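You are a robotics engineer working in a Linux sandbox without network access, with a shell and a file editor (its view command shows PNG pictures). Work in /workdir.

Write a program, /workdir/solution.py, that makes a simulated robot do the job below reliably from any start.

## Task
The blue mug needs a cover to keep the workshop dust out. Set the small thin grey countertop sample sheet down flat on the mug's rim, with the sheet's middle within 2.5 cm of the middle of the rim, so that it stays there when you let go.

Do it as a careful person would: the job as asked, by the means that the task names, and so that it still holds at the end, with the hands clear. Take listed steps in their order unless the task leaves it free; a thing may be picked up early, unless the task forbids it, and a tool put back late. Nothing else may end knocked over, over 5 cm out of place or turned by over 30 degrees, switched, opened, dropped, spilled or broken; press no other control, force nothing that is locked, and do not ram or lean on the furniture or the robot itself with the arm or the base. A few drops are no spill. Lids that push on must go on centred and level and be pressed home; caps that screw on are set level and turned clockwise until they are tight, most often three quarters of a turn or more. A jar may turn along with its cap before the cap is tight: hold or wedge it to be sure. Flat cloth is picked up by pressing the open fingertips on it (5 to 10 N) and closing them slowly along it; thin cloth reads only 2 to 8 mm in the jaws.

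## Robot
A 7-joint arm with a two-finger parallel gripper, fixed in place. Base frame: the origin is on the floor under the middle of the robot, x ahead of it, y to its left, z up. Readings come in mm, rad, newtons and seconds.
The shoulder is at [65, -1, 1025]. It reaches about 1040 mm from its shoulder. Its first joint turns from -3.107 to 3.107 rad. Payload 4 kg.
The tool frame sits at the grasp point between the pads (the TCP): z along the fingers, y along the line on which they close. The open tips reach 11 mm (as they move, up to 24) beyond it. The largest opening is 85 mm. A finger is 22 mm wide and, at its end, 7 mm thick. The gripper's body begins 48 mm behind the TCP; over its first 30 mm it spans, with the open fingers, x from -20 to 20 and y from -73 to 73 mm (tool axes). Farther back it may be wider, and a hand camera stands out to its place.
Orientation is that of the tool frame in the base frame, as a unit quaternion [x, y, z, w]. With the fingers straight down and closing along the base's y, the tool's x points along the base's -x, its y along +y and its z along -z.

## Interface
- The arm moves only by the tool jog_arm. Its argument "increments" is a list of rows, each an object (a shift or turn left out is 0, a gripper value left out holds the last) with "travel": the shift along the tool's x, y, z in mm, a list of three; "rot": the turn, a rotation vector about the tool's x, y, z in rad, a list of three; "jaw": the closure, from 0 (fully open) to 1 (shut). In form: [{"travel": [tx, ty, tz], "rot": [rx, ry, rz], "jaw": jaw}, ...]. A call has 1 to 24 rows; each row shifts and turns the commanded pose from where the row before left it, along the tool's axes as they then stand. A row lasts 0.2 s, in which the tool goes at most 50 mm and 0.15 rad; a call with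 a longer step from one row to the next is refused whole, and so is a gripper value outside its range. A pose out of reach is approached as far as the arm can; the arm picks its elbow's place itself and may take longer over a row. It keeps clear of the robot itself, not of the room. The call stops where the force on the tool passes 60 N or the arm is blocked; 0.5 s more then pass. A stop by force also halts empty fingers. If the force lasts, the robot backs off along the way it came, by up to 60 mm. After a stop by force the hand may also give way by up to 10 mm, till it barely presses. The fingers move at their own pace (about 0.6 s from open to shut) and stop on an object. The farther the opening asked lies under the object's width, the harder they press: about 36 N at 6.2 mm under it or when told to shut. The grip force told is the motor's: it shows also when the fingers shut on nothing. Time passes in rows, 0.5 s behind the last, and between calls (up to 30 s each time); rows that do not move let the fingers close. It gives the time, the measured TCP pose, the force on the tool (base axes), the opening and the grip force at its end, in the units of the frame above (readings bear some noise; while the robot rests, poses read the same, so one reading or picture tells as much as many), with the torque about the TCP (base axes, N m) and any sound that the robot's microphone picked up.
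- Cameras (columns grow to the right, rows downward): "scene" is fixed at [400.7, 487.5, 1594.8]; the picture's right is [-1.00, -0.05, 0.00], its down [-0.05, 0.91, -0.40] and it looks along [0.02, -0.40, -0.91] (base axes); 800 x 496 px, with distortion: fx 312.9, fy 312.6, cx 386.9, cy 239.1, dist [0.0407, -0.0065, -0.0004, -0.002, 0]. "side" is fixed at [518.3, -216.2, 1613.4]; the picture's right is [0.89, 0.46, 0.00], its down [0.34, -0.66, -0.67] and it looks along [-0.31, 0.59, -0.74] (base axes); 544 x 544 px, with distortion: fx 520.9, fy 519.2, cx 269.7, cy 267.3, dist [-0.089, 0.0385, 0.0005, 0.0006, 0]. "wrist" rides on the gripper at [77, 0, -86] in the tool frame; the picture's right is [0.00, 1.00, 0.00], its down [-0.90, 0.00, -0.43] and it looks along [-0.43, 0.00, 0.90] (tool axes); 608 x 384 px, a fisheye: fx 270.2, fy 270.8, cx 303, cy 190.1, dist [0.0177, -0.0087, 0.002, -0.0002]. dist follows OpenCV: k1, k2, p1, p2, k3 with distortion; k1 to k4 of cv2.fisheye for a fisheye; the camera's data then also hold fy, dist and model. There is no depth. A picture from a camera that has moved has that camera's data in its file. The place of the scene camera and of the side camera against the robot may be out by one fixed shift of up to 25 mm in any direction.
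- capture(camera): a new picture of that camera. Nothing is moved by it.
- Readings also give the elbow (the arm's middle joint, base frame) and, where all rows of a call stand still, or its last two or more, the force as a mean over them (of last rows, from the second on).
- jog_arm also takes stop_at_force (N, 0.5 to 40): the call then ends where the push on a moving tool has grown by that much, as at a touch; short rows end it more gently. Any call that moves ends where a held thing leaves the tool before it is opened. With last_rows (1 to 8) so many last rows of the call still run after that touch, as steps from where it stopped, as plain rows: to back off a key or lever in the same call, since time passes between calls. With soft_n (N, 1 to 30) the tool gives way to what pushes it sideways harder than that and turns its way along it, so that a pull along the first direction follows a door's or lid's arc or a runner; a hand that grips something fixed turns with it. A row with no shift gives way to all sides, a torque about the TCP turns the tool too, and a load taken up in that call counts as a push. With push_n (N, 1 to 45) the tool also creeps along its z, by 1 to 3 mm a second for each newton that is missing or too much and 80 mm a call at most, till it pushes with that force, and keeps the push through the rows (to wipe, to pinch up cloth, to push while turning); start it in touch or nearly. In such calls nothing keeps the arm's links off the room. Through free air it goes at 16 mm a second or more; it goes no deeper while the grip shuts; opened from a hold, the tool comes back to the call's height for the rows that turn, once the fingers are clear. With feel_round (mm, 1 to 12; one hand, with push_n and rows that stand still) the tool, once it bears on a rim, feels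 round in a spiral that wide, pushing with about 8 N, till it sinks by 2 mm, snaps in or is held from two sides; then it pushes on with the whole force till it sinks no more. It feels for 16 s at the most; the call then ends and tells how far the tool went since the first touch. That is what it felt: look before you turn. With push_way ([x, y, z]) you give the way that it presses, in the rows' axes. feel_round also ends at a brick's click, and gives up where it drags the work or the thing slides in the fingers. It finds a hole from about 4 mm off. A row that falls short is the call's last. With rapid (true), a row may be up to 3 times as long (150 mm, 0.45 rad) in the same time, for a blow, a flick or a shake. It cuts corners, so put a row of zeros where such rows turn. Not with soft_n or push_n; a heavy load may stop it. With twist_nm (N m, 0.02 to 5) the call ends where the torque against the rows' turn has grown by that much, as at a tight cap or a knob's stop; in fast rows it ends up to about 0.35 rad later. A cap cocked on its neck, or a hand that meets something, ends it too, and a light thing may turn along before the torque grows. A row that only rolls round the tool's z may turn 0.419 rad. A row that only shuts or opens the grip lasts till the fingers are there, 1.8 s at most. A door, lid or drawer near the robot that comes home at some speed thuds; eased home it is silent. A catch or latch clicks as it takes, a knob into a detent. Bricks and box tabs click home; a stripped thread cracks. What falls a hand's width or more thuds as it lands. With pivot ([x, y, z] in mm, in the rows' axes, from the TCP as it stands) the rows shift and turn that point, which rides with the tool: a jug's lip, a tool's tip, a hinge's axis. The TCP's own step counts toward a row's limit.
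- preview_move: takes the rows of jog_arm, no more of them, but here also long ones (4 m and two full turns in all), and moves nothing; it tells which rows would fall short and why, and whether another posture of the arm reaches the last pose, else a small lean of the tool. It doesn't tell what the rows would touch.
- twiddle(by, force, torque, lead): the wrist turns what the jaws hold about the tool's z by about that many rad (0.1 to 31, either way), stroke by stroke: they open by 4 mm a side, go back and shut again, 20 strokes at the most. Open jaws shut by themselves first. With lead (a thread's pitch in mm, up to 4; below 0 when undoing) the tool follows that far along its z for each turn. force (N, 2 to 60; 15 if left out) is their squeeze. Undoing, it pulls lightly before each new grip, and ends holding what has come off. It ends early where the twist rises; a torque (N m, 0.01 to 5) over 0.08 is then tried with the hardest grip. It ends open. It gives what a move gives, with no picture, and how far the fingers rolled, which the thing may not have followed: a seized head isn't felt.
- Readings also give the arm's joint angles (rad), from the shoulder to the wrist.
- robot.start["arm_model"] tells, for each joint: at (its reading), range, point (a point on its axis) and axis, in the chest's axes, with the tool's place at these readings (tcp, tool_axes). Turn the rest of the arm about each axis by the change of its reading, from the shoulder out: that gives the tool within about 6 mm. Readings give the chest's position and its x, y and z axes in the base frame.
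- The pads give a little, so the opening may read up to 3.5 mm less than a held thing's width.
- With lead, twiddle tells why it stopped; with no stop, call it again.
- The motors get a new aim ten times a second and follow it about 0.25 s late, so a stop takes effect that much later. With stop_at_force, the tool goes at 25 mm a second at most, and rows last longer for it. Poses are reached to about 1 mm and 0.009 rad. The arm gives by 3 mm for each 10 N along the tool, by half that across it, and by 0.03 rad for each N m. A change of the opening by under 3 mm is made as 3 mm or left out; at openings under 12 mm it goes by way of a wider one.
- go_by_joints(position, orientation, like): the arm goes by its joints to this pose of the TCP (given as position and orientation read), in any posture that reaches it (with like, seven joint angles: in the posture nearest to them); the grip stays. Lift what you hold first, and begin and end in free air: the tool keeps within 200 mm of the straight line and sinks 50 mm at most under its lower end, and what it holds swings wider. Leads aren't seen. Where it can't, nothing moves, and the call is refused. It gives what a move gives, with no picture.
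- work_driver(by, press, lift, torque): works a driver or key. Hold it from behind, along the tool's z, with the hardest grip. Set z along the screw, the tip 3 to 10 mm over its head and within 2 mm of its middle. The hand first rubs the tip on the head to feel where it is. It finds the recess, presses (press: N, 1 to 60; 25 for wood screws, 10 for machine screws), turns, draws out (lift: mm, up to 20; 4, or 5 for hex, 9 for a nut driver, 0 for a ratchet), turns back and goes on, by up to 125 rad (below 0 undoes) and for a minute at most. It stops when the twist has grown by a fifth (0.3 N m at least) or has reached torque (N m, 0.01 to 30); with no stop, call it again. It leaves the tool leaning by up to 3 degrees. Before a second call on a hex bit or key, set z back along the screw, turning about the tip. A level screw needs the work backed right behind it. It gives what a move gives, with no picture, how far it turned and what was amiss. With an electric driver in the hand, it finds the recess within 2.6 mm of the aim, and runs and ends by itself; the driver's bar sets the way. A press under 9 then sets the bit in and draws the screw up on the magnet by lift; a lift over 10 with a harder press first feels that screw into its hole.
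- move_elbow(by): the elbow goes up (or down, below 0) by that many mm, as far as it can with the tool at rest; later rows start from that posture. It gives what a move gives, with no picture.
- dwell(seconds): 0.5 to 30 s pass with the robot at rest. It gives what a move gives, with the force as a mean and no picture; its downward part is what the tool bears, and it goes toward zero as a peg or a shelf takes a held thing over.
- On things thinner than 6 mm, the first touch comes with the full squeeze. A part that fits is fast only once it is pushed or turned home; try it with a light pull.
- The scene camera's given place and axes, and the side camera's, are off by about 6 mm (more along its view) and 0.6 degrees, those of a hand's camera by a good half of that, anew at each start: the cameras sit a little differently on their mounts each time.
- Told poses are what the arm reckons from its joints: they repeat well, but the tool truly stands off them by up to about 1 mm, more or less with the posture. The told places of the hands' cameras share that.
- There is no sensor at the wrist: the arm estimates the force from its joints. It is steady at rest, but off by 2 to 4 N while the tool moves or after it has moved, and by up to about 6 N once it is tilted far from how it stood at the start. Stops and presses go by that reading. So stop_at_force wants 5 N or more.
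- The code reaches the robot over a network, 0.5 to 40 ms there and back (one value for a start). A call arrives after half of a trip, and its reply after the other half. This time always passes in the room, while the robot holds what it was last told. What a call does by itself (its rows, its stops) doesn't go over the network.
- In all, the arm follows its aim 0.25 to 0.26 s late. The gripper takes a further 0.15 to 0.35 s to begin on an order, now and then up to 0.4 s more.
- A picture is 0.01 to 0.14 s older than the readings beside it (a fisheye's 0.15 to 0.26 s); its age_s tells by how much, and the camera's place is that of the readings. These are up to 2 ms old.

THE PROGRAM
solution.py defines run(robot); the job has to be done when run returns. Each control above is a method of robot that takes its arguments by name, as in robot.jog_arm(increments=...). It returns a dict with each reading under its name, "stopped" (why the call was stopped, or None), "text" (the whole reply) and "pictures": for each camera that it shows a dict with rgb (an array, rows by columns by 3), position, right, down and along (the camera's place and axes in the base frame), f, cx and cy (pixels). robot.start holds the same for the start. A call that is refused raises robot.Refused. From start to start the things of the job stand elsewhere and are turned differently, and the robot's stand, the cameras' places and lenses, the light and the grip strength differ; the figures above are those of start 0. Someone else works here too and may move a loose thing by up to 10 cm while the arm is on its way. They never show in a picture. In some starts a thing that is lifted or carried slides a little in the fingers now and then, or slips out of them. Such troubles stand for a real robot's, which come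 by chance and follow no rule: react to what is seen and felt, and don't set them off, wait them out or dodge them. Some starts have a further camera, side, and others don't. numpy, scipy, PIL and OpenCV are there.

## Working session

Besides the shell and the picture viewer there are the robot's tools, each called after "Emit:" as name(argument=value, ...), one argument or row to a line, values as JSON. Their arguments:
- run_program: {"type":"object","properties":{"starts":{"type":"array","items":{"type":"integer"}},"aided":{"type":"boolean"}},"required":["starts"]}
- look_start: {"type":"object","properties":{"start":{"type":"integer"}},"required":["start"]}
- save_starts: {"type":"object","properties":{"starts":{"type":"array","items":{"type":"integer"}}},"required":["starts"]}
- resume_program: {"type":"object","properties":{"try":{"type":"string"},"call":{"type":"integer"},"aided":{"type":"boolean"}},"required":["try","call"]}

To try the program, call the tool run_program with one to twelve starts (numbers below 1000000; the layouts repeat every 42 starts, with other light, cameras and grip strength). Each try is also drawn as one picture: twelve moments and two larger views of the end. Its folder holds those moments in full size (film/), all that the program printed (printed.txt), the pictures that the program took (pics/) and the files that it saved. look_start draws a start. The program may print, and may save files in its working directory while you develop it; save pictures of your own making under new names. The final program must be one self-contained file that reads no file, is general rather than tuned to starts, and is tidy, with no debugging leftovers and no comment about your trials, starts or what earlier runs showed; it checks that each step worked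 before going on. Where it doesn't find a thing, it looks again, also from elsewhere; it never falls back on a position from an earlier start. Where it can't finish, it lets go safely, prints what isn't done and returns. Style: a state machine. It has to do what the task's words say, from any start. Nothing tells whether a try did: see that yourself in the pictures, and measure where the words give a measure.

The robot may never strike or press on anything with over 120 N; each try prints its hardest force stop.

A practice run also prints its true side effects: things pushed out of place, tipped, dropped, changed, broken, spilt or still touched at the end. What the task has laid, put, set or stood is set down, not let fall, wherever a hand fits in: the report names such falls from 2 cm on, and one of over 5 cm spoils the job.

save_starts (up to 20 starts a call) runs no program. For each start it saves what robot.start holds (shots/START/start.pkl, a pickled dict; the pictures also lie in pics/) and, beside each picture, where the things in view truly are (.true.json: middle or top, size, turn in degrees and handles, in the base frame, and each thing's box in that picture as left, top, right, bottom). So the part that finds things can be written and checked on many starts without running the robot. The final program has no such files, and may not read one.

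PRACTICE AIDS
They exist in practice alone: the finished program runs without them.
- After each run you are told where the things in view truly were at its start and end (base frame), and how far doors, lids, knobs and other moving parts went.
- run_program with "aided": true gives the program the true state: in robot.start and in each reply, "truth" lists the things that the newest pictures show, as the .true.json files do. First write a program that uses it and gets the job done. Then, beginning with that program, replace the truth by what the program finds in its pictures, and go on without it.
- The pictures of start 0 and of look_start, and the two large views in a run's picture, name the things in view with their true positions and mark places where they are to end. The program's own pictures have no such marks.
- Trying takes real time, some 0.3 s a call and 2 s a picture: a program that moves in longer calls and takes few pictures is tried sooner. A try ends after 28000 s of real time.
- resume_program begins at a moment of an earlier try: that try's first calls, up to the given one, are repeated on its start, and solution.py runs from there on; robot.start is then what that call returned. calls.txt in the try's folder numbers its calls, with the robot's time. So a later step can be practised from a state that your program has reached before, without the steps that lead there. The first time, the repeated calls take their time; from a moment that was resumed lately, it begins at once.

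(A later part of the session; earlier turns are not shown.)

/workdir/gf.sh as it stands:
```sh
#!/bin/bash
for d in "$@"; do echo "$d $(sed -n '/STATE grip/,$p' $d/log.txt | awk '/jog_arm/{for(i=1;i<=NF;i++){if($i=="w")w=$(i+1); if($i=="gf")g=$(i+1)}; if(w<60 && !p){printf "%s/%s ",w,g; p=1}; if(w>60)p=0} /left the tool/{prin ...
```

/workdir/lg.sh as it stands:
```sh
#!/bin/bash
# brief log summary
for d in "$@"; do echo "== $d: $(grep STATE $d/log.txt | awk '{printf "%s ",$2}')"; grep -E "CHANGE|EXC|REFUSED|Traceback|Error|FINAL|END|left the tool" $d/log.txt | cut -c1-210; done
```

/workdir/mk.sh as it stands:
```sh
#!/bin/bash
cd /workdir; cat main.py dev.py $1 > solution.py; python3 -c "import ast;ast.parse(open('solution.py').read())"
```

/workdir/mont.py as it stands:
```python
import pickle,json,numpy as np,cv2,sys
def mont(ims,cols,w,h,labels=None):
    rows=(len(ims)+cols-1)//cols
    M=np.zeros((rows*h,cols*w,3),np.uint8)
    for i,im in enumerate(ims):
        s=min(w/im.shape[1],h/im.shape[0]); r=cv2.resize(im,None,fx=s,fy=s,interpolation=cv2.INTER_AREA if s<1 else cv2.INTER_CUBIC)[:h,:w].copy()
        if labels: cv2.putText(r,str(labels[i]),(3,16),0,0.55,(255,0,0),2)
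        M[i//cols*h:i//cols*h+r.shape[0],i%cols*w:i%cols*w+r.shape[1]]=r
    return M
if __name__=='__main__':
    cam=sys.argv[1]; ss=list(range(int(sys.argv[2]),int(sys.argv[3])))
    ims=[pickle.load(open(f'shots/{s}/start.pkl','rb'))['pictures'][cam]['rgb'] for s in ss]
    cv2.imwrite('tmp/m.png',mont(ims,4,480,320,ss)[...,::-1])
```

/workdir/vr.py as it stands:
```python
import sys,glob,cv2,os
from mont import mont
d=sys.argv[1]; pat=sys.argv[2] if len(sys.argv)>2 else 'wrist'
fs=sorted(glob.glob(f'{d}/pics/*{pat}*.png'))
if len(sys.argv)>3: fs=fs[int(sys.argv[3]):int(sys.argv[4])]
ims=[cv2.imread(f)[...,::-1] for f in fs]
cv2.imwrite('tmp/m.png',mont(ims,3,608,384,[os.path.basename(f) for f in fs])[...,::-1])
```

```bash
cd /workdir && ./gf.sh runs/013_* runs/014_*; echo; cat runs/014_start11/log.txt | sed -n '/STATE grip/,$p' | cut -c1-220
```

```text
runs/013_start0 52.4/21.3 x19.0 z18.8 T0 x19.5 z18.6 T0 x18.7 z19.3 T1 x19.1 z19.4 T1 
runs/013_start10 52.4/18.2 x23.9 z19.0 T0 x23.8 z20.6 T3 x23.8 z20.7 T3 x24.5 z20.8 T2 
runs/013_start12 52.5/16.3 x20.1 z18.6 T0 x20.5 z20.5 T4 x19.8 z23.8 T9 LOST(57.0z1009.0) 
runs/013_start14 52.0/18.0 x19.0 z18.5 T0 x19.1 z20.7 T3 x19.2 z20.2 T3 x19.5 z19.9 T2 
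runs/013_start2 52.0/19.6 x9.1 z25.7 T0 x8.4 z24.9 T0 x8.6 z25.6 T0 x8.9 z25.8 T0 
runs/013_start28 52.5/20.9 x21.8 z18.8 T0 x22.0 z19.0 T0 x21.9 z18.6 T0 x21.4 z18.9 T0 
runs/013_start3 52.0/19.7 x18.4 z18.2 T0 x18.9 z18.0 T0 x18.7 z18.0 T0 x18.7 z18.4 T0 
runs/013_start32 52.4/29.0 x20.1 z18.8 T0 x19.9 z18.7 T0 x19.2 z19.0 T0 x19.1 z19.1 T0 
runs/013_start39 52.0/19.2 x20.8 z18.0 T0 x20.6 z18.5 T0 x20.3 z18.2 T0 x20.7 z18.4 T0 
runs/013_start5 52.3/19.7 x22.1 z18.7 T0 x22.2 z18.3 T0 x22.3 z19.2 T0 x22.1 z19.0 T0 
runs/013_start6 52.0/18.5 x6.6 z21.8 T0 x5.7 z23.0 T4 x5.9 z22.4 T4 x6.6 z21.9 T0 
runs/013_start7 51.9/20.4 x9.9 z23.7 T0 x10.2 z23.0 T0 x9.8 z23.0 T0 x10.0 z23.6 T0 
runs/014_start10 52.4/25.5 x23.8 z19.1 T0 52.0/24.7 x25.5 z18.8 T0 x24.6 z19.2 T0 x24.3 z18.8 T0 x24.7 z19.0 T0 
runs/014_start11 52.0/22.5 x19.5 z18.8 T0 x19.1 z20.0 T3 x18.8 z23.2 T7 LOST(45.6z1009.0) 
runs/014_start12 52.5/16.2 x20.4 z18.6 T0 x19.9 z19.7 T2 x20.5 z20.4 T2 x19.7 z19.0 T0 
runs/014_start14 52.0/21.9 x20.2 z19.0 T0 x19.5 z19.2 T0 x20.0 z18.9 T0 x19.4 z19.0 T0 
runs/014_start4 52.0/22.8 x20.2 z18.6 T0 x20.4 z19.0 T0 x20.6 z18.9 T0 x20.6 z18.6 T0 
runs/014_start6 52.5/19.4 x-18.0 z18.5 T0 x-17.2 z18.3 T0 x-17.6 z18.8 T0 x-17.6 z18.6 T0 x-17.3 z18.1 T0 x-17.9 z18.6 T0 x-17.4 z18.6 T0 
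runs/014_start8 51.8/24.5 x20.8 z18.4 T0 x21.2 z19.1 T0 x21.1 z19.1 T0 x20.8 z18.8 T0 
runs/014_start9 52.9/18.5 x23.5 z18.5 T0 x23.1 z18.8 T0 x23.2 z19.0 T0 x23.2 z18.5 T0 

STATE grip
   #25 jog_arm 24 {'stop_at_force': 5.0} t 41.4 p [467.2, 348.7, 909.6] F [0.3, -0.5, 0.2] w 78.0 gf 0.0 j [0.93, 0.66, 0.39, 1.4, -0.26, 1.13, -1.28] 
   #26 jog_arm 15 {'stop_at_force': 5.0} t 43.6 p [467.3, 348.9, 902.6] F [-0.2, -0.7, 1.5] w 78.4 gf 0.6 j [0.93, 0.67, 0.39, 1.4, -0.26, 1.11, -1.28] STOP stopped in row 8: the force on the tool changed by
   #28 capture wrist
     sheet [481.0, 332.2, 901.4] 135.3 score 0.61 reach 130 
   #29 jog_arm 8  t 49.3 p [467.0, 348.5, 909.8] F [-0.9, -0.7, 3.0] w 52.0 gf 22.5 j [0.92, 0.66, 0.39, 1.4, -0.26, 1.13, -1.28] 
   #31 capture wrist
   INHAND [19.5, -0.2, 18.8] tilt 0 [889.0, 893.0]
   #32 jog_arm 2  t 51.3 p [466.9, 348.4, 921.8] F [-1.1, -0.8, -1.0] w 52.0 gf 22.5 j [0.93, 0.65, 0.39, 1.38, -0.26, 1.16, -1.29] 
   est top 899.4 888.8 mug [370.5, 502.6, 994.4] n 4 err [-0.5, -1.6] herr [-116.0, 4.0] sheet [481.0, 332.2, 901.4] 135 grip 315 0 20
STATE carry
   #33 jog_arm 5  t 52.8 p [466.2, 345.8, 1018.4] F [0.4, -1.7, 2.3] w 52.0 gf 21.6 j [0.92, 0.57, 0.4, 1.19, -0.22, 1.42, -1.33] 
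   #34 jog_arm 12  t 55.8 p [399.5, 420.2, 1016.6] F [0.2, 0.9, -1.0] w 52.0 gf 21.9 j [0.93, 0.58, 0.06, 1.16, -0.03, 1.4, -0.29] 
   #36 capture wrist
   INHAND [19.1, 0.4, 20.0] tilt 3 [992.0, 1001.0]
     sheet [480.7, 332.4, 903.4] 137.9 score 0.39 reach 30 
     rim [375.0, 504.7, 994.4] score 0.83 (True,)
   est top 899.4 888.8 mug [375.0, 504.7, 994.4] n 4 err [4.0, 0.5] herr [-116.0, 4.0] sheet [481.0, 332.2, 901.4] 135 grip 315 0 20
STATE set_down
   #37 jog_arm 4  t 58.4 p [358.5, 494.2, 1018.3] F [0.1, -0.8, -0.2] w 52.0 gf 22.2 j [1.05, 0.68, 0.05, 0.98, -0.03, 1.49, -0.43] 
   #39 capture wrist
   INHAND [18.8, 0.3, 23.2] tilt 7 [987.0, 1003.0]
     sheet [479.5, 329.3, 905.4] 136.5 score 0.36 reach 30 
     rim [374.4, 505.3, 994.4] score 0.58 (False,)
   #40 jog_arm 1  t 60.3 p [353.7, 497.1, 1014.1] F [0.0, -2.0, 0.3] w 52.0 gf 22.2 j [1.06, 0.68, 0.05, 0.98, -0.04, 1.48, -0.44] 
   #41 jog_arm 11 {'stop_at_force': 5.0} t 62.8 p [353.7, 496.9, 1009.0] F [-0.1, -1.0, 1.8] w 45.6 gf 0.1 j [1.06, 0.68, 0.05, 0.99, -0.02, 1.47, -0.44] STOP stopped in row 7: the held thing left the tool; th
   EXC Slipped ['set_down:840', 'feel_down:477', 'glide:438']
   est top 899.4 888.8 mug [375.0, 504.7, 994.4] n 4 err [4.0, 0.5] herr [-116.0, 4.0] sheet [481.0, 332.2, 901.4] 135 grip 315 0 20
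STATE recover
   #42 jog_arm 1  t 63.9 p [353.6, 496.5, 1007.9] F [0.1, -1.2, 1.0] w 64.4 gf 0.0 j [1.06, 0.68, 0.05, 1.0, -0.03, 1.47, -0.44] 
   #43 jog_arm 3  t 65.1 p [353.8, 496.3, 1059.3] F [-1.0, 0.8, 0.3] w 64.4 gf 0.0 j [1.06, 0.68, 0.05, 0.84, -0.02, 1.62, -0.44] 
   #44 jog_arm 1  t 66.2 p [353.8, 496.4, 1059.3] F [-1.0, 0.6, 0.4] w 85.2 gf 0.0 j [1.06, 0.68, 0.05, 0.84, -0.02, 1.62, -0.44] 
   est top 899.4 888.8 mug [375.0, 504.7, 994.4] n 4 err [4.0, 0.5] herr [-116.0, 4.0] sheet [481.0, 332.2, 901.4] 135 grip 315 0 20
STATE find_mug
   #45 capture scene
   CHANGE cou [374.0, 504.0, 995.0] 33.0 -> [375.0, 501.0, 986.0] 34.0 tilt 0
   #46 capture side
   #47 jog_arm 8  t 68.5 p [364.6, 488.3, 1103.5] F [-0.8, -2.5, 0.3] w 85.2 gf 0.1 j [0.97, 0.32, -0.05, 1.38, 0.02, 1.0, -0.01] 
   #49 capture wrist
     sheet [374.6, 499.1, 998.4] 35.3 score 0.51 reach 60 
     rim [371.6, 503.6, 996.4] score 0.73 (False,)
   est top 899.4 888.8 mug [371.6, 503.6, 996.4] n 4 err [0.5, -1.7] herr [-116.0, 4.0] sheet [374.6, 499.1, 998.4] 35 grip 315 0 20
STATE check
   #50 jog_arm 1  t 70.5 p [364.8, 488.3, 1103.3] F [-0.7, -2.2, 0.3] w 85.2 gf 0.0 j [0.97, 0.32, -0.05, 1.38, 0.02, 1.0, -0.01] 
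   #52 capture wrist
     sheet [374.7, 499.5, 998.4] 34.7 score 0.52 reach 60 
     rim [371.7, 504.0, 996.4] score 0.74 (False,)
   est top 899.4 888.8 mug [371.7, 504.0, 996.4] n 4 err [0.7, -1.2] herr [-116.0, 4.0] sheet [374.7, 499.5, 998.4] 35 grip 315 0 20
The sheet lies on the mug, 5 mm from the rim's middle.
FINAL [4.0, -4.2, 986.0] tilt 0
END t 71.6 cpu 5.0
```

```bash
cd /workdir && cat runs/014_start10/log.txt | sed -n '/STATE grip/,$p' | cut -c1-200 | head -70; ls runs/014_start10 runs/014_start10/film
```

```text
STATE grip
   #23 jog_arm 24 {'stop_at_force': 5.0} t 42.8 p [524.9, 418.9, 902.8] F [-1.2, -0.4, 2.0] w 78.5 gf 0.2 j [0.86, 0.88, 0.31, 0.97, -0.25, 1.32, -1.39] STOP stopped in row 24: the force on the tool c
   #25 capture wrist
     sheet [537.6, 403.0, 890.8] 134.7 score 0.81 reach 130 
   #26 jog_arm 8  t 48.3 p [524.6, 418.2, 910.1] F [-0.2, -0.8, 4.3] w 52.4 gf 25.5 j [0.86, 0.87, 0.31, 0.97, -0.24, 1.33, -1.39] 
   #28 capture wrist
   INHAND [23.8, 0.4, 19.1] tilt 0 [889.0, 893.0]
   #29 jog_arm 2  t 50.3 p [524.4, 418.7, 922.3] F [-0.1, -0.1, -0.9] w 43.2 gf 0.9 j [0.86, 0.86, 0.32, 0.94, -0.24, 1.36, -1.39] 
   EXC Slipped ['grip:803', 'move:448', 'glide:438']
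   est top 888.8 889.0 mug [494.1, 260.2, 979.8] n 17 err [-1.7, 5.9] herr [-1.0, 154.0] sheet [537.6, 403.0, 890.8] 135 grip 315 0 20
STATE recover
   #30 jog_arm 1  t 51.4 p [524.4, 418.7, 922.3] F [-0.1, -0.1, -0.8] w 64.4 gf 0.1 j [0.86, 0.86, 0.32, 0.94, -0.24, 1.36, -1.39] 
   #31 jog_arm 6  t 53.1 p [524.2, 418.5, 1058.9] F [-0.5, -0.9, -0.9] w 64.4 gf 0.1 j [0.81, 0.85, 0.32, 0.51, -0.24, 1.79, -1.45] 
   #32 jog_arm 1  t 54.2 p [524.2, 418.5, 1058.8] F [-0.4, -1.1, -0.2] w 85.1 gf 0.1 j [0.81, 0.86, 0.32, 0.51, -0.24, 1.79, -1.45] 
   est top 888.8 889.0 mug [494.1, 260.2, 979.8] n 17 err [-1.7, 5.9] herr [-1.0, 154.0] sheet [537.6, 403.0, 890.8] 135 grip 315 0 20
STATE find_mug
   #33 capture scene
   #34 capture side
   #35 go_by_joints 0  t 59.1 p [476.6, 249.5, 1104.2] F [-0.1, -1.6, -0.5] w 85.1 gf 0.1 j [0.57, 0.11, 0.04, 1.65, -0.01, 0.94, 0.02] 
   #37 capture wrist
     sheet [459.8, 243.8, 1001.8] 34.6 score 0.10 reach 60 
     rim [492.6, 256.2, 983.8] score 0.83 (True,)
   est top 888.8 889.0 mug [492.6, 256.2, 983.8] n 4 err [-3.2, 1.9] herr [-1.0, 104.0] sheet [537.6, 403.0, 890.8] 135 grip 315 0 20
STATE find_sheet
     sheet [537.8, 403.3, 886.8] 134.0 score 0.76 reach 750 
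     sheet [536.9, 398.7, 904.8] 134.7 score 0.68 reach 750 
     sheet [539.9, 395.1, 906.8] 134.0 score 0.78 reach 750 
   #38 jog_arm 5  t 63.2 p [525.0, 383.1, 1103.2] F [0.0, -1.8, -1.0] w 85.1 gf 0.1 j [0.64, 0.39, -0.07, 1.28, 0.04, 1.04, -0.03] 
   #40 capture wrist
     rim [509.7, 359.7, 983.8] score 0.10 (True,)
     sheet [537.4, 402.6, 886.8] 134.0 score 0.78 reach 400 
   est top 888.8 889.0 mug [492.6, 256.2, 983.8] n 4 err [-3.2, 1.9] herr [-1.0, 104.0] sheet [537.4, 402.6, 886.8] 134 grip 315 0 20
STATE approach
   #41 jog_arm 1  t 65.6 p [524.8, 382.6, 1103.6] F [-0.6, -1.2, -0.6] w 78.5 gf 0.1 j [0.64, 0.39, -0.08, 1.28, 0.04, 1.04, -0.02] 
   #42 jog_arm 17  t 69.5 p [524.0, 417.1, 1058.3] F [-1.1, 0.1, 0.1] w 78.5 gf 0.0 j [0.78, 0.85, 0.2, 0.51, -0.14, 1.79, -1.49] 
   #44 capture wrist
     rim [495.5, 262.1, 983.8] score 0.86 (True,)
     sheet [540.1, 406.1, 890.8] 134.0 score 0.78 reach 130 
   #45 jog_arm 1  t 71.5 p [526.1, 420.2, 1059.9] F [-0.8, 0.1, 0.2] w 78.5 gf 0.0 j [0.77, 0.87, 0.19, 0.47, -0.15, 1.81, -1.48] 
   #46 jog_arm 4 {'stop_at_force': 12.0} t 77.0 p [525.6, 420.5, 933.4] F [-1.2, 0.1, -0.2] w 78.5 gf 0.0 j [0.8, 0.86, 0.18, 0.9, -0.14, 1.4, -1.46] 
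   #47 jog_arm 1 {'stop_at_force': 12.0} t 77.7 p [526.8, 420.4, 935.4] F [-0.9, -1.2, -0.2] w 78.5 gf 0.1 j [0.81, 0.86, 0.19, 0.9, -0.14, 1.39, -1.46] 
   #49 capture wrist
   CHANGE cou [541.0, 402.0, 891.0] -46.0 -> [463.0, 432.0, 891.0] -45.0 tilt 0
     rim [556.3, 380.7, 983.8] score 0.10 (True,)
     sheet [470.9, 429.2, 906.8] 134.0 score 0.26 reach 130 
   est top 888.8 889.0 mug [495.5, 262.1, 983.8] n 4 err [-0.3, 7.8] herr [-1.0, 104.0] sheet [540.1, 406.1, 890.8] 134 grip 315 0 20
STATE recover
   #50 jog_arm 1  t 79.8 p [526.9, 420.3, 935.4] F [-1.0, -1.3, -0.2] w 78.5 gf 0.1 j [0.81, 0.86, 0.19, 0.9, -0.14, 1.39, -1.46] 
   #51 jog_arm 5  t 81.3 p [527.5, 420.4, 1058.9] F [0.9, -0.6, 0.3] w 78.5 gf 0.1 j [0.78, 0.87, 0.19, 0.48, -0.14, 1.8, -1.49] 
   #52 jog_arm 1  t 82.4 p [527.5, 420.3, 1058.7] F [1.0, -0.9, 0.6] w 85.1 gf 0.0 j [0.78, 0.87, 0.19, 0.48, -0.14, 1.8, -1.49] 
   est top 888.8 889.0 mug [495.5, 262.1, 983.8] n 4 err [-0.3, 7.8] herr [-1.0, 104.0] sheet [540.1, 406.1, 890.8] 134 grip 315 0 20
STATE find_mug
   #53 capture scene
   #54 capture side
   #55 jog_arm 15  t 86.0 p [478.7, 251.9, 1104.2] F [-0.1, -1.7, 0.0] w 85.1 gf 0.0 j [0.55, 0.12, 0.02, 1.64, -0.0, 0.95, 0.0] 
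   #57 capture wrist
     sheet [461.5, 241.1, 1001.8] 37.4 score 0.11 reach 60 
     rim [492.4, 256.4, 983.8] score 0.84 (True,)
   est top 888.8 889.0 mug [492.4, 256.4, 983.8] n 4 err [-3.4, 2.1] herr [-1.0, 104.0] sheet [540.1, 406.1, 890.8] 134 grip 315 0 20
STATE find_sheet
     sheet [460.0, 433.3, 888.8] 134.7 score 0.73 reach 750 
     sheet [461.9, 426.9, 900.8] 135.3 score 0.66 reach 750 
     sheet [463.7, 425.5, 904.8] 134.7 score 0.78 reach 750 
   #58 jog_arm 5  t 91.5 p [449.3, 410.5, 1104.4] F [0.0, -1.2, -1.5] w 85.1 gf 0.1 j [0.73, 0.3, -0.11, 1.4, 0.04, 1.01, -0.02] 
   #60 capture wrist
     rim [511.0, 383.6, 983.8] score 0.06 (True,)
     sheet [459.3, 432.1, 886.8] 134.7 score 0.74 reach 400 
   est top 888.8 889.0 mug [492.4, 256.4, 983.8] n 4 err [-3.4, 2.1] herr [-1.0, 104.0] sheet [459.3, 432.1, 886.8] 135 grip 315 0 20
STATE approach
   #61 jog_arm 1  t 94.8 p [448.7, 410.7, 1104.2] F [-0.5, -1.8, -1.9] w 78.5 gf 0.0 j [0.73, 0.3, -0.11, 1.4, 0.04, 1.01, -0.02] 
runs/014_start10:
calls.txt
film
film.png
log.pkl
log.txt
pics
printed.txt
solution.py

runs/014_start10/film:
00_0s.png
01_10s.png
02_22s.png
03_43s.png
04_54s.png
05_60s.png
06_71s.png
07_82s.png
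08_91s.png
09_115s.png
10_130s.png
11_143s.png
```

```bash
cd /workdir && ls runs/014_start11/pics | grep png | tr '\n' ' '; python3 vr.py runs/014_start11 wrist 4 13
```

```text
000_scene.png 000_side.png 000_wrist.png 001_scene.png 002_side.png 006_wrist.png 009_wrist.png 013_wrist.png 019_wrist.png 024_wrist.png 029_wrist.png 034_wrist.png 038_wrist.png 044_wrist.png 047_wrist.png 054_scene.png 055_side.png 058_wrist.png 062_wrist.png 
```

View /workdir/tmp/m.png

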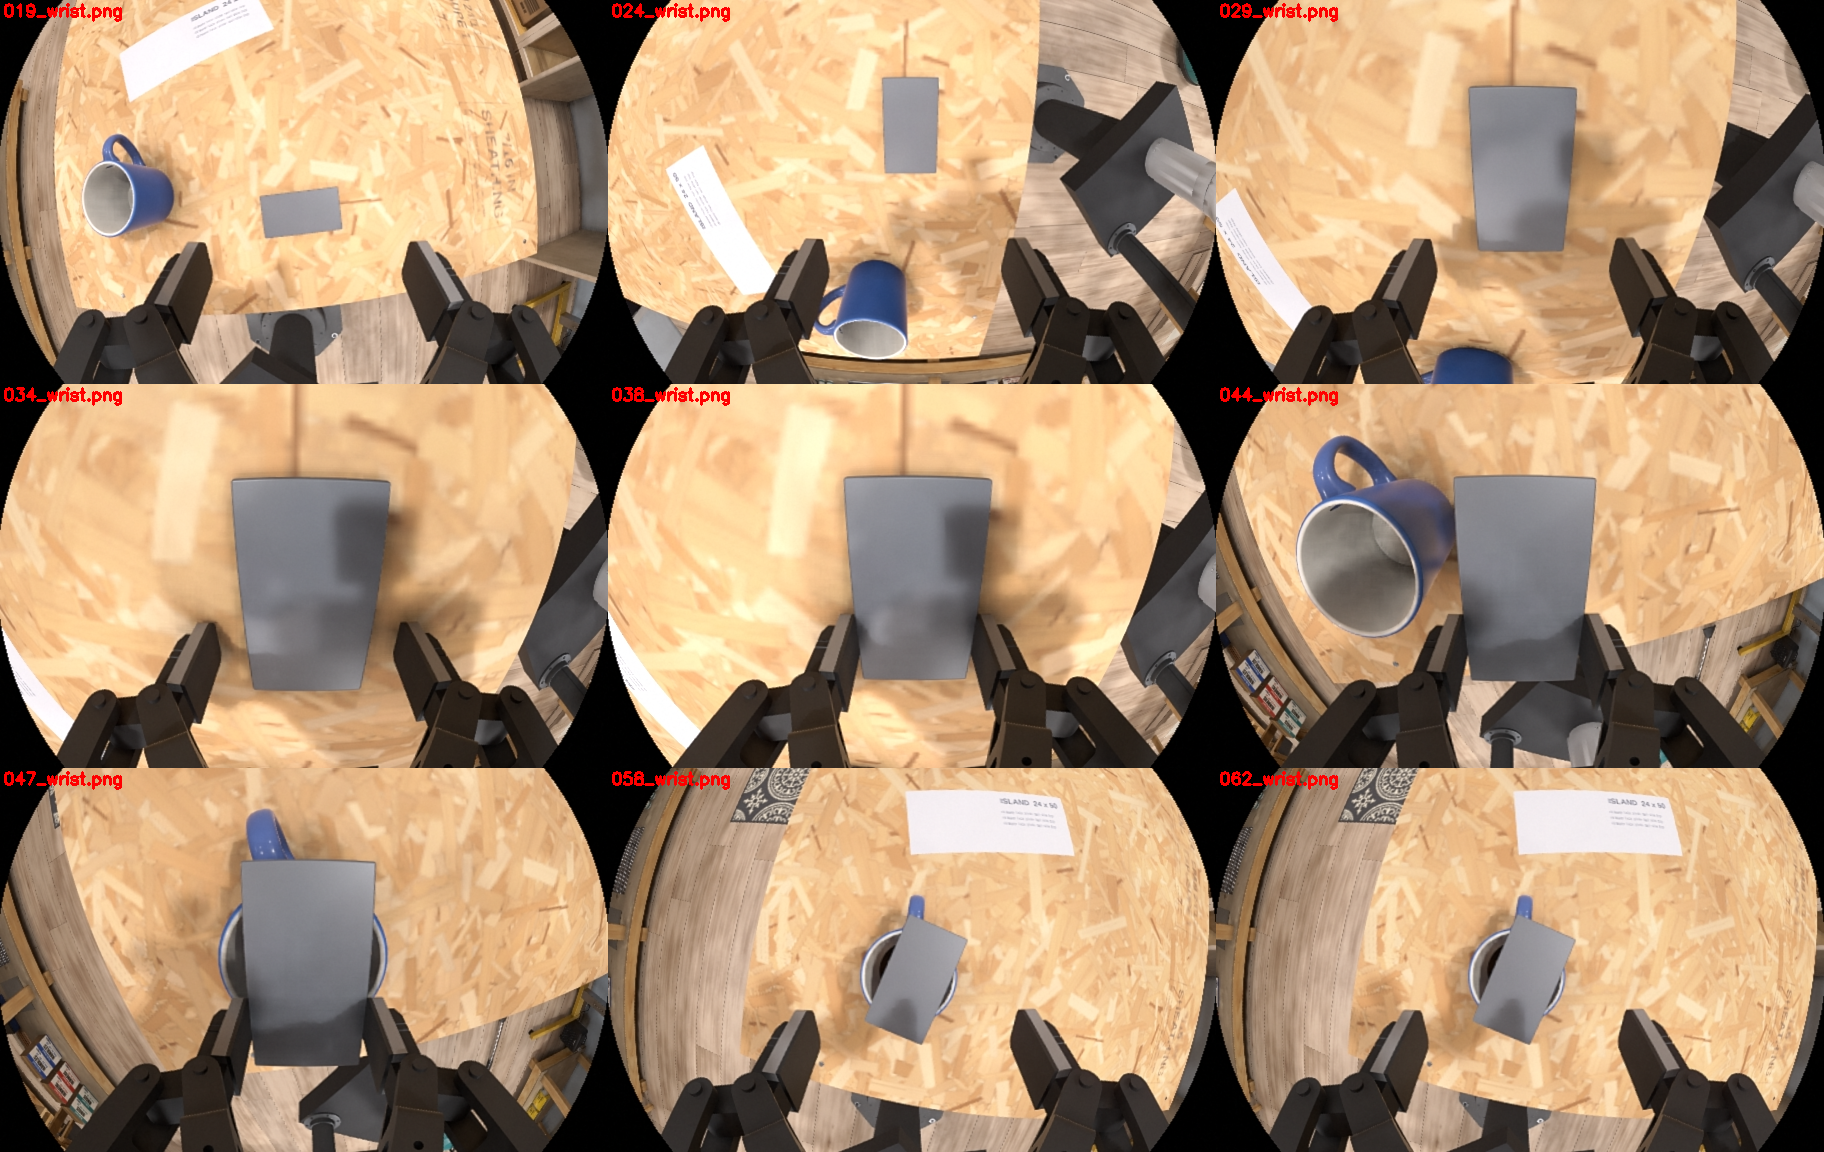

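```bash
cd /workdir && cat > hookP.py <<'E'
def _hook(job, px):
    global print
    print = _p
E
./mk.sh hookP.py; cp main.py main_v1.py
```

```text
(no output)
```

Emit:
run_program(
  starts=[18,19,20,21,22,23,24,25,26,29,30,31],
  aided=true,
)

```text
start 18: the program ran to its end; ended at 63 s after 47 calls; force stops 0; side effects: none; picture: runs/015_start18/film.png
truly, at the start (base frame, mm): countertop sample middle [493.0, 359.0, 891.0], turned -45.0 degrees; mug middle [326.0, 408.0, 936.0], turned -91.0 degrees
truly, at the end (base frame, mm): countertop sample middle [328.0, 427.0, 986.0], turned 69.0 degrees; mug middle [326.0, 408.0, 936.0], turned -91.0 degrees; cut list middle [502.0, 683.0, 889.0], its own corners [[378.0, 695.0, 889.0], [581.0, 587.0, 889.0], [626.0, 671.0, 889.0], [423.0, 779.0, 889.0]], 100% lying open

start 19: the program ran to its end; ended at 60 s after 46 calls; force stops 0; side effects: none; picture: runs/015_start19/film.png
truly, at the start (base frame, mm): countertop sample middle [354.0, 297.0, 891.0], turned -45.0 degrees; mug middle [346.0, 457.0, 936.0], turned -109.0 degrees; cut list middle [467.0, 577.0, 889.0], its own corners [[343.0, 589.0, 889.0], [546.0, 481.0, 889.0], [591.0, 565.0, 889.0], [387.0, 673.0, 889.0]], 100% lying open
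truly, at the end (base frame, mm): countertop sample middle [354.0, 472.0, 986.0], turned -180.0 degrees; mug middle [346.0, 457.0, 936.0], turned -109.0 degrees; cut list middle [467.0, 577.0, 889.0], its own corners [[343.0, 589.0, 889.0], [546.0, 481.0, 889.0], [591.0, 565.0, 889.0], [387.0, 673.0, 889.0]], 100% lying open

start 20: the program ran to its end; ended at 108 s after 73 calls; force stops 0; side effects: none; picture: runs/015_start20/film.png
truly, at the start (base frame, mm): countertop sample middle [602.0, 77.0, 891.0], turned -45.0 degrees; mug middle [228.0, 495.0, 936.0], turned 172.0 degrees
truly, at the end (base frame, mm): countertop sample middle [247.0, 493.0, 986.0], turned 40.0 degrees; mug middle [228.0, 495.0, 936.0], turned 172.0 degrees; cut list middle [573.0, 612.0, 889.0], its own corners [[449.0, 624.0, 889.0], [652.0, 516.0, 889.0], [697.0, 600.0, 889.0], [494.0, 708.0, 889.0]], 100% lying open

start 21: the program ran to its end; ended at 79 s after 57 calls; force stops 0; side effects: none; picture: runs/015_start21/film.png
truly, at the start (base frame, mm): countertop sample middle [377.0, 396.0, 891.0], turned -45.0 degrees; mug middle [175.0, 504.0, 936.0], turned -11.0 degrees; cut list middle [431.0, 613.0, 889.0], its own corners [[307.0, 625.0, 889.0], [510.0, 517.0, 889.0], [555.0, 601.0, 889.0], [352.0, 708.0, 889.0]], 100% lying open
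truly, at the end (base frame, mm): countertop sample middle [164.0, 506.0, 986.0], turned -110.0 degrees; mug middle [175.0, 504.0, 936.0], turned -11.0 degrees; cut list middle [431.0, 613.0, 889.0], its own corners [[307.0, 625.0, 889.0], [510.0, 517.0, 889.0], [555.0, 601.0, 889.0], [352.0, 708.0, 889.0]], 100% lying open

start 22: the program ran to its end; ended at 98 s after 68 calls; force stops 0; side effects: none; picture: runs/015_start22/film.png
truly, at the start (base frame, mm): countertop sample middle [612.0, 55.0, 891.0], turned -45.0 degrees; mug middle [508.0, 126.0, 936.0], turned 119.0 degrees
truly, at the end (base frame, mm): countertop sample middle [516.0, 112.0, 986.0], turned 97.0 degrees; mug middle [508.0, 126.0, 936.0], turned 119.0 degrees

start 23: the program ran to its end; ended at 66 s after 50 calls; force stops 0; side effects: none; picture: runs/015_start23/film.png
truly, at the start (base frame, mm): countertop sample middle [323.0, 479.0, 891.0], turned -45.0 degrees; mug middle [495.0, 345.0, 936.0], turned -57.0 degrees
truly, at the end (base frame, mm): countertop sample middle [486.0, 362.0, 986.0], turned -127.0 degrees; mug middle [495.0, 345.0, 936.0], turned -57.0 degrees; cut list middle [466.0, 648.0, 889.0], its own corners [[343.0, 660.0, 889.0], [546.0, 552.0, 889.0], [590.0, 636.0, 889.0], [387.0, 744.0, 889.0]], 100% lying open

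start 24: the program ran to its end; ended at 74 s after 55 calls; force stops 0; side effects: none; picture: runs/015_start24/film.png
truly, at the start (base frame, mm): countertop sample middle [496.0, 135.0, 891.0], turned -45.0 degrees; mug middle [581.0, 311.0, 936.0], turned 56.0 degrees
truly, at the end (base frame, mm): countertop sample middle [572.0, 293.0, 986.0], turned -2.0 degrees; mug middle [581.0, 311.0, 936.0], turned 56.0 degrees; cut list middle [537.0, 577.0, 889.0], its own corners [[413.0, 589.0, 889.0], [616.0, 481.0, 889.0], [661.0, 565.0, 889.0], [458.0, 673.0, 889.0]], 100% lying open

start 25: the program ran to its end; ended at 72 s after 49 calls; force stops 0; side effects: none; picture: runs/015_start25/film.png
truly, at the start (base frame, mm): countertop sample middle [539.0, 427.0, 891.0], turned -45.0 degrees; mug middle [366.0, 353.0, 936.0], turned 144.0 degrees
truly, at the end (base frame, mm): countertop sample middle [384.0, 344.0, 986.0], turned 118.0 degrees; mug middle [366.0, 353.0, 936.0], turned 144.0 degrees; cut list middle [537.0, 577.0, 889.0], its own corners [[413.0, 589.0, 889.0], [616.0, 481.0, 889.0], [661.0, 565.0, 889.0], [458.0, 673.0, 889.0]], 100% lying open

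start 26: the program ran to its end; ended at 73 s after 55 calls; force stops 0; side effects: none; picture: runs/015_start26/film.png
truly, at the start (base frame, mm): countertop sample middle [363.0, 234.0, 891.0], turned -45.0 degrees; mug middle [395.0, 464.0, 936.0], turned -82.0 degrees
truly, at the end (base frame, mm): countertop sample middle [394.0, 480.0, 986.0], turned 15.0 degrees; mug middle [395.0, 464.0, 936.0], turned -82.0 degrees; cut list middle [537.0, 577.0, 889.0], its own corners [[413.0, 589.0, 889.0], [616.0, 481.0, 889.0], [661.0, 565.0, 889.0], [458.0, 673.0, 889.0]], 100% lying open

start 29: the program ran to its end; ended at 124 s after 86 calls; force stops 0; side effects: none; picture: runs/015_start29/film.png
truly, at the start (base frame, mm): countertop sample middle [625.0, 112.0, 891.0], turned -45.0 degrees; mug middle [555.0, 276.0, 936.0], turned -22.0 degrees
truly, at the end (base frame, mm): countertop sample middle [541.0, 282.0, 986.0], turned -155.0 degrees; mug middle [555.0, 276.0, 936.0], turned -22.0 degrees; cut list middle [537.0, 577.0, 889.0], its own corners [[413.0, 589.0, 889.0], [616.0, 481.0, 889.0], [661.0, 565.0, 889.0], [458.0, 673.0, 889.0]], 100% lying open

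start 30: the program ran to its end; ended at 201 s after 141 calls; force stops 0; side effects: none; picture: runs/015_start30/film.png
truly, at the start (base frame, mm): countertop sample middle [371.0, 381.0, 891.0], turned -45.0 degrees; mug middle [294.0, 559.0, 936.0], turned 29.0 degrees
truly, at the end (base frame, mm): countertop sample middle [280.0, 550.0, 986.0], turned 33.0 degrees; mug middle [294.0, 559.0, 936.0], turned 29.0 degrees; cut list middle [502.0, 683.0, 889.0], its own corners [[378.0, 695.0, 889.0], [581.0, 587.0, 889.0], [626.0, 671.0, 889.0], [423.0, 779.0, 889.0]], 100% lying open

start 31: the program ran to its end; ended at 60 s after 47 calls; force stops 0; side effects: none; picture: runs/015_start31/film.png
truly, at the start (base frame, mm): countertop sample middle [405.0, 200.0, 891.0], turned -45.0 degrees; mug middle [282.0, 390.0, 936.0], turned -69.0 degrees
truly, at the end (base frame, mm): countertop sample middle [276.0, 407.0, 986.0], turned 31.0 degrees; mug middle [282.0, 390.0, 936.0], turned -69.0 degrees; cut list middle [502.0, 612.0, 889.0], its own corners [[378.0, 624.0, 889.0], [581.0, 516.0, 889.0], [626.0, 600.0, 889.0], [423.0, 708.0, 889.0]], 100% lying open
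```

```bash
cd /workdir && ./lg.sh runs/015_*; ./gf.sh runs/015_*
```

```text
== runs/015_start18: find_mug find_sheet approach grip carry set_down check 
FINAL [1.7, 0.0, 986.0] tilt 0
END t 62.8 cpu 4.4
== runs/015_start19: find_mug find_sheet approach grip carry set_down check 
FINAL [1.8, -3.0, 986.0] tilt 0
END t 60.4 cpu 4.3
== runs/015_start20: find_mug find_sheet approach grip recover find_mug find_sheet approach grip carry set_down check 
   #29 jog_arm 2  t 46.3 p [589.1, 94.5, 921.5] F [0.5, -1.5, -1.8] w 46.4 gf 0.1 j [0.5, 0.69, 0.6, 1.38, -0.4, 1.2, -0.65] STOP stopped in row 2: the held thing left the tool; th
   EXC Slipped ['grip:803', 'move:448', 'glide:438']
FINAL [0.2, 0.6, 986.0] tilt 0
END t 107.7 cpu 8.3
== runs/015_start21: find_mug find_sheet approach approach grip carry set_down check 
   CHANGE cou [377.0, 396.0, 891.0] -45.0 -> [467.0, 397.0, 891.0] -47.0 tilt 0
FINAL [7.7, -1.6, 986.0] tilt 0
END t 79.0 cpu 5.4
== runs/015_start22: find_mug find_sheet approach drag recover find_mug find_sheet approach grip carry set_down check 
   CHANGE cou [612.0, 55.0, 891.0] -45.0 -> [657.0, 131.0, 891.0] -46.0 tilt 0
FINAL [-1.2, 2.6, 986.0] tilt 0
END t 98.3 cpu 7.7
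== runs/015_start23: find_mug find_sheet approach grip carry set_down check 
FINAL [1.3, 1.1, 986.0] tilt 0
END t 65.6 cpu 4.8
== runs/015_start24: find_mug find_sheet approach approach grip carry set_down check 
   CHANGE cou [496.0, 135.0, 891.0] -45.0 -> [560.0, 113.0, 891.0] -45.0 tilt 0
FINAL [1.6, -2.2, 986.0] tilt 0
END t 73.8 cpu 5.3
== runs/015_start25: find_mug find_sheet approach grip carry set_down check 
FINAL [2.6, 2.2, 986.0] tilt 0
END t 71.5 cpu 4.6
== runs/015_start26: find_mug find_sheet approach approach grip carry set_down check 
   CHANGE cou [363.0, 234.0, 891.0] -45.0 -> [454.0, 261.0, 891.0] -45.0 tilt 0
FINAL [1.6, -2.8, 986.0] tilt 0
END t 72.9 cpu 5.5
== runs/015_start29: find_mug find_sheet approach approach grip carry recover find_mug find_sheet approach grip carry set_down check 
   CHANGE cou [625.0, 112.0, 891.0] -45.0 -> [600.0, 164.0, 891.0] -45.0 tilt 0
   #43 jog_arm 5  t 63.6 p [612.9, 149.6, 1018.7] F [-0.8, 1.4, 0.8] w 47.2 gf 0.1 j [0.42, 0.67, 0.36, 1.0, -0.23, 1.5, -0.9] STOP stopped in row 5: the held thing left the tool; th
   EXC Slipped ['carry:815', 'carry_to:809', 'reach:458']
   CHANGE cou [600.0, 164.0, 891.0] -45.0 -> [597.0, 160.0, 891.0] -43.0 tilt 0
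FINAL [3.6, -1.1, 986.0] tilt 0
END t 123.8 cpu 9.1
== runs/015_start30: find_mug find_sheet approach grip carry recover find_mug find_sheet approach grip carry recover find_mug find_sheet approach approach grip carry recover find_mug find_sheet approach grip carry set_down check 
   #30 jog_arm 5  t 44.7 p [386.3, 366.9, 1003.3] F [0.0, 1.0, 1.5] w 47.2 gf 0.0 j [0.76, 0.47, -0.13, 1.39, 0.06, 1.28, 1.46] STOP stopped in row 5: the held thing left the tool; th
   EXC Slipped ['carry:815', 'carry_to:809', 'reach:458']
   CHANGE cou [370.0, 381.0, 891.0] -45.0 -> [373.0, 379.0, 891.0] -36.0 tilt 0
   #59 jog_arm 10  t 86.2 p [355.2, 393.8, 1018.6] F [0.1, -1.8, 1.7] w 47.2 gf 0.1 j [1.14, 0.47, 0.35, 1.36, -0.16, 1.34, -1.4] STOP stopped in row 1: the held thing left the tool; th
   EXC Slipped ['carry:821', 'carry_to:809', 'reach:458']
   CHANGE cou [373.0, 379.0, 891.0] -36.0 -> [370.0, 381.0, 891.0] -35.0 tilt 0
   CHANGE cou [370.0, 381.0, 891.0] -35.0 -> [428.0, 313.0, 891.0] -35.0 tilt 0
   #95 jog_arm 10  t 140.5 p [372.9, 375.9, 1017.5] F [2.4, 0.2, 0.6] w 46.4 gf 0.0 j [0.99, 0.45, 0.18, 1.37, -0.08, 1.33, -0.97] STOP stopped in row 4: the held thing left the tool; th
   EXC Slipped ['carry:821', 'carry_to:809', 'reach:458']
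   CHANGE cou [428.0, 313.0, 891.0] -35.0 -> [409.0, 347.0, 891.0] -21.0 tilt 0
FINAL [2.6, 0.2, 986.0] tilt 0
END t 201.4 cpu 17.8
== runs/015_start31: find_mug find_sheet approach grip carry set_down check 
FINAL [0.8, -0.7, 986.0] tilt 0
END t 59.8 cpu 4.8
runs/015_start18 52.0/20.5 x22.2 z18.8 T0 x22.1 z18.7 T0 x21.9 z19.0 T0 x21.9 z19.0 T0 
runs/015_start19 52.4/24.0 x20.1 z18.8 T0 x20.8 z20.4 T3 x19.9 z19.9 T3 x20.5 z18.9 T0 
runs/015_start20 52.4/19.7 x20.6 z19.0 T0 LOST(46.4z0.5) 52.0/19.4 x19.7 z19.1 T0 x19.6 z19.1 T1 x19.7 z19.6 T0 x19.8 z19.3 T0 
runs/015_start21 52.0/20.5 x16.6 z18.8 T0 x17.8 z18.6 T0 x17.4 z18.4 T0 x17.6 z18.8 T0 
runs/015_start22 52.4/20.9 x21.5 z19.3 T0 x21.4 z18.6 T1 x21.2 z18.9 T0 x21.2 z19.4 T0 
runs/015_start23 52.5/17.9 x22.2 z18.9 T0 x22.4 z20.0 T2 x22.6 z20.2 T3 x22.7 z20.3 T2 
runs/015_start24 52.4/17.8 x17.8 z18.5 T0 x18.7 z18.9 T0 x18.4 z18.9 T0 x18.1 z18.5 T0 
runs/015_start25 51.8/17.6 x17.8 z19.7 T0 x18.3 z19.2 T0 x18.1 z18.8 T0 x18.4 z19.4 T0 
runs/015_start26 52.1/19.6 x14.2 z18.7 T0 x14.8 z18.7 T0 x13.9 z18.2 T0 x14.4 z19.0 T0 
runs/015_start29 51.9/17.9 x-18.7 z19.1 T0 LOST(47.2z-0.8) 51.9/17.9 x25.9 z19.1 T0 x24.5 z19.5 T0 x24.6 z19.3 T0 x24.9 z19.2 T0 
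runs/015_start30 52.0/20.6 x19.8 z19.0 T0 LOST(47.2z0.0) 52.0/20.9 x18.2 z19.0 T0 LOST(47.2z0.1) 52.0/20.6 x19.0 z19.0 T0 LOST(46.4z2.4) 52.0/20.5 x20.6 z18.8 T0 x20.5 z18.4 T1 x20.6 z19.2 T0 x20.3 z19.0 T0 
runs/015_start31 52.2/19.2 x22.0 z18.4 T0 x21.9 z20.2 T3 x21.6 z20.2 T3 x21.4 z19.7 T3 
```

```bash
cd /workdir && grep -n -A9 "STATE grip" runs/015_start30/log.txt | grep -E "jog_arm|INHAND" | cut -c1-170; grep -n "left the tool" runs/015_start30/calls.txt | head; sed -n 25,36p runs/015_start30/calls.txt | cut -c1-300; cat runs/015_start30/printed.txt
```

```text
34-   #23 jog_arm 24 {'stop_at_force': 5.0} t 36.7 p [384.7, 367.6, 902.6] F [0.3, 0.3, 2.2] w 78.5 gf 0.0 j [0.77, 0.57, -0.11, 1.57, 0.07, 1.01, 1.45] STOP stopped in r
37-   #26 jog_arm 8  t 41.4 p [384.3, 367.2, 910.0] F [0.3, -0.1, 2.4] w 52.0 gf 20.6 j [0.77, 0.56, -0.11, 1.56, 0.07, 1.03, 1.45] 
39-   INHAND [19.8, -0.6, 19.0] tilt 0 [889.0, 893.0]
40-   #29 jog_arm 2  t 43.4 p [384.0, 367.1, 922.5] F [2.1, -1.6, -0.1] w 52.0 gf 20.0 j [0.77, 0.54, -0.12, 1.54, 0.07, 1.06, 1.45] 
83-   #51 jog_arm 24 {'stop_at_force': 5.0} t 78.0 p [358.9, 390.8, 902.9] F [0.2, 0.2, 2.1] w 77.9 gf 0.6 j [1.13, 0.58, 0.34, 1.58, -0.22, 1.02, -1.36] STOP stopped in 
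86-   #54 jog_arm 8  t 82.2 p [358.5, 390.0, 910.0] F [1.6, 0.3, 2.2] w 52.0 gf 20.9 j [1.13, 0.57, 0.35, 1.57, -0.21, 1.04, -1.37] 
88-   INHAND [18.2, 0.2, 19.0] tilt 0 [889.0, 893.0]
89-   #57 jog_arm 2  t 84.2 p [358.3, 390.1, 922.4] F [0.5, -1.2, -0.4] w 52.0 gf 20.0 j [1.14, 0.55, 0.35, 1.55, -0.2, 1.08, -1.38] 
145-   #87 jog_arm 24 {'stop_at_force': 5.0} t 132.0 p [412.5, 324.4, 903.0] F [0.7, -0.5, 3.3] w 78.5 gf 0.7 j [0.93, 0.55, 0.29, 1.62, -0.18, 0.99, -1.19] STOP stopped 
148-   #90 jog_arm 8  t 135.8 p [412.9, 324.6, 910.0] F [-0.3, -3.3, 3.7] w 52.0 gf 20.6 j [0.93, 0.54, 0.29, 1.61, -0.17, 1.02, -1.19] 
150-   INHAND [19.0, 1.0, 19.0] tilt 0 [889.0, 893.0]
151-   #93 jog_arm 2  t 137.8 p [412.2, 324.2, 922.2] F [0.5, -2.7, 0.5] w 52.0 gf 20.8 j [0.93, 0.52, 0.29, 1.6, -0.17, 1.05, -1.21] 
195-   #116 jog_arm 24 {'stop_at_force': 5.0} t 174.7 p [389.8, 353.8, 902.4] F [0.1, -1.4, 6.5] w 78.8 gf 2.0 j [0.91, 0.55, 0.14, 1.6, -0.09, 1.0, -1.1] 
196-   #117 jog_arm 15 {'stop_at_force': 5.0} t 175.9 p [389.7, 353.8, 902.6] F [-0.4, 0.1, 2.8] w 78.5 gf 0.4 j [0.91, 0.55, 0.14, 1.6, -0.09, 1.0, -1.1] STOP stopped in
199-   #120 jog_arm 8  t 180.9 p [389.7, 353.2, 909.8] F [0.3, -0.8, 3.0] w 52.0 gf 20.5 j [0.91, 0.54, 0.14, 1.59, -0.08, 1.02, -1.1] 
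201-   INHAND [20.6, 0.1, 18.8] tilt 0 [889.0, 893.0]
202-   #123 jog_arm 2  t 182.9 p [389.4, 353.3, 922.2] F [0.0, 0.0, 0.2] w 52.0 gf 19.9 j [0.91, 0.52, 0.14, 1.57, -0.08, 1.05, -1.11] 
25 37.8 s capture
26 41.4 s jog_arm
27 42.5 s dwell
28 42.5 s capture
29 43.4 s jog_arm
30 44.7 s jog_arm
31 45.8 s jog_arm
32 47.0 s jog_arm
33 48.1 s jog_arm
34 48.1 s capture
35 48.1 s capture
36 51.5 s jog_arm
```

View /workdir/runs/015_start30/film.png

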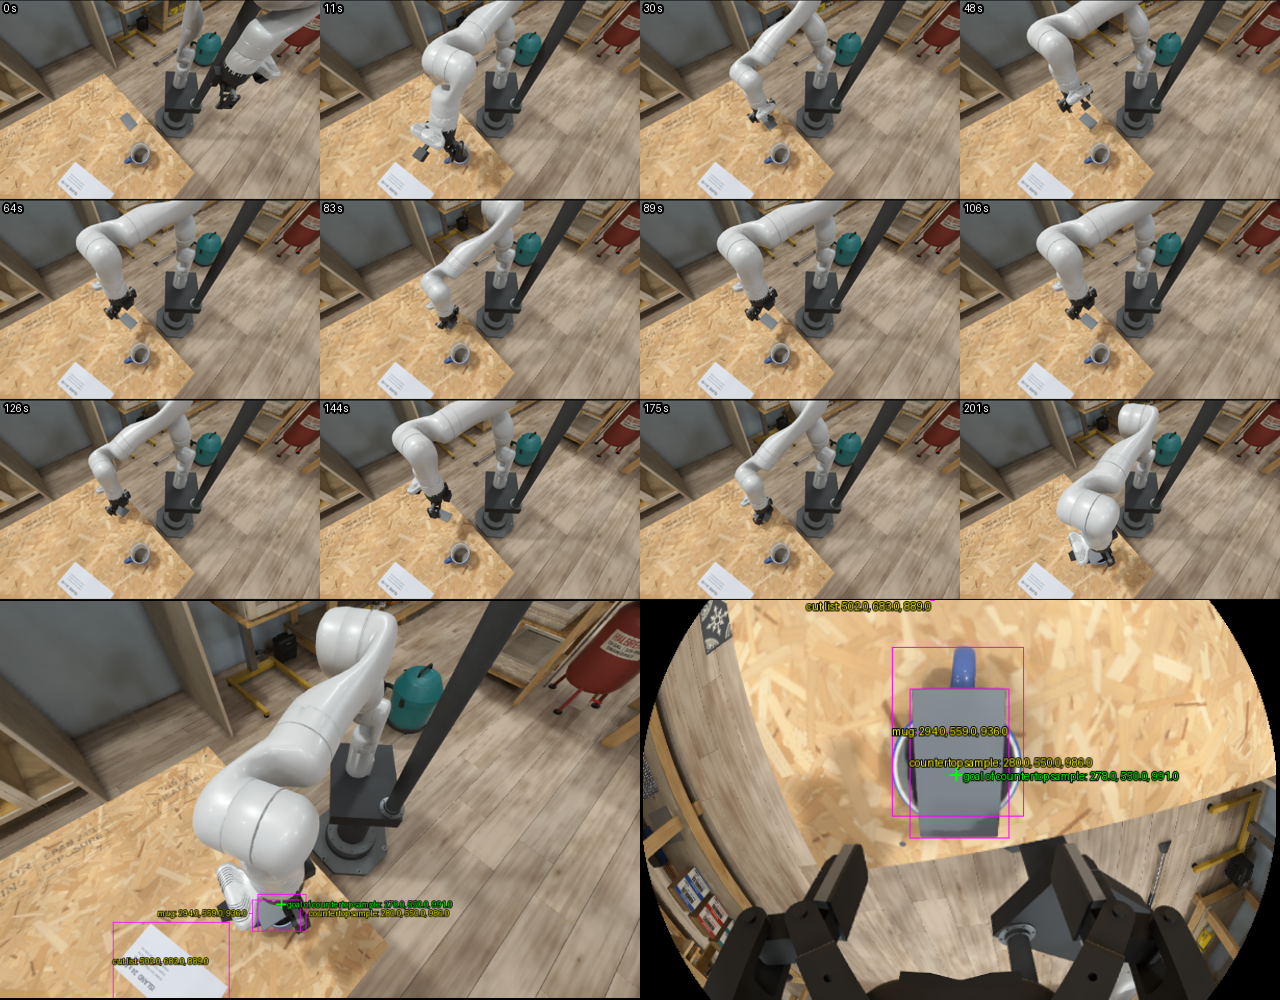

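```bash
cd /workdir && cat > hookB.py <<'E'
OPEN_PINCH = 38.0
def _hook(job, px):
    global print
    print = _p
E
./mk.sh hookB.py
```

```text
(no output)
```

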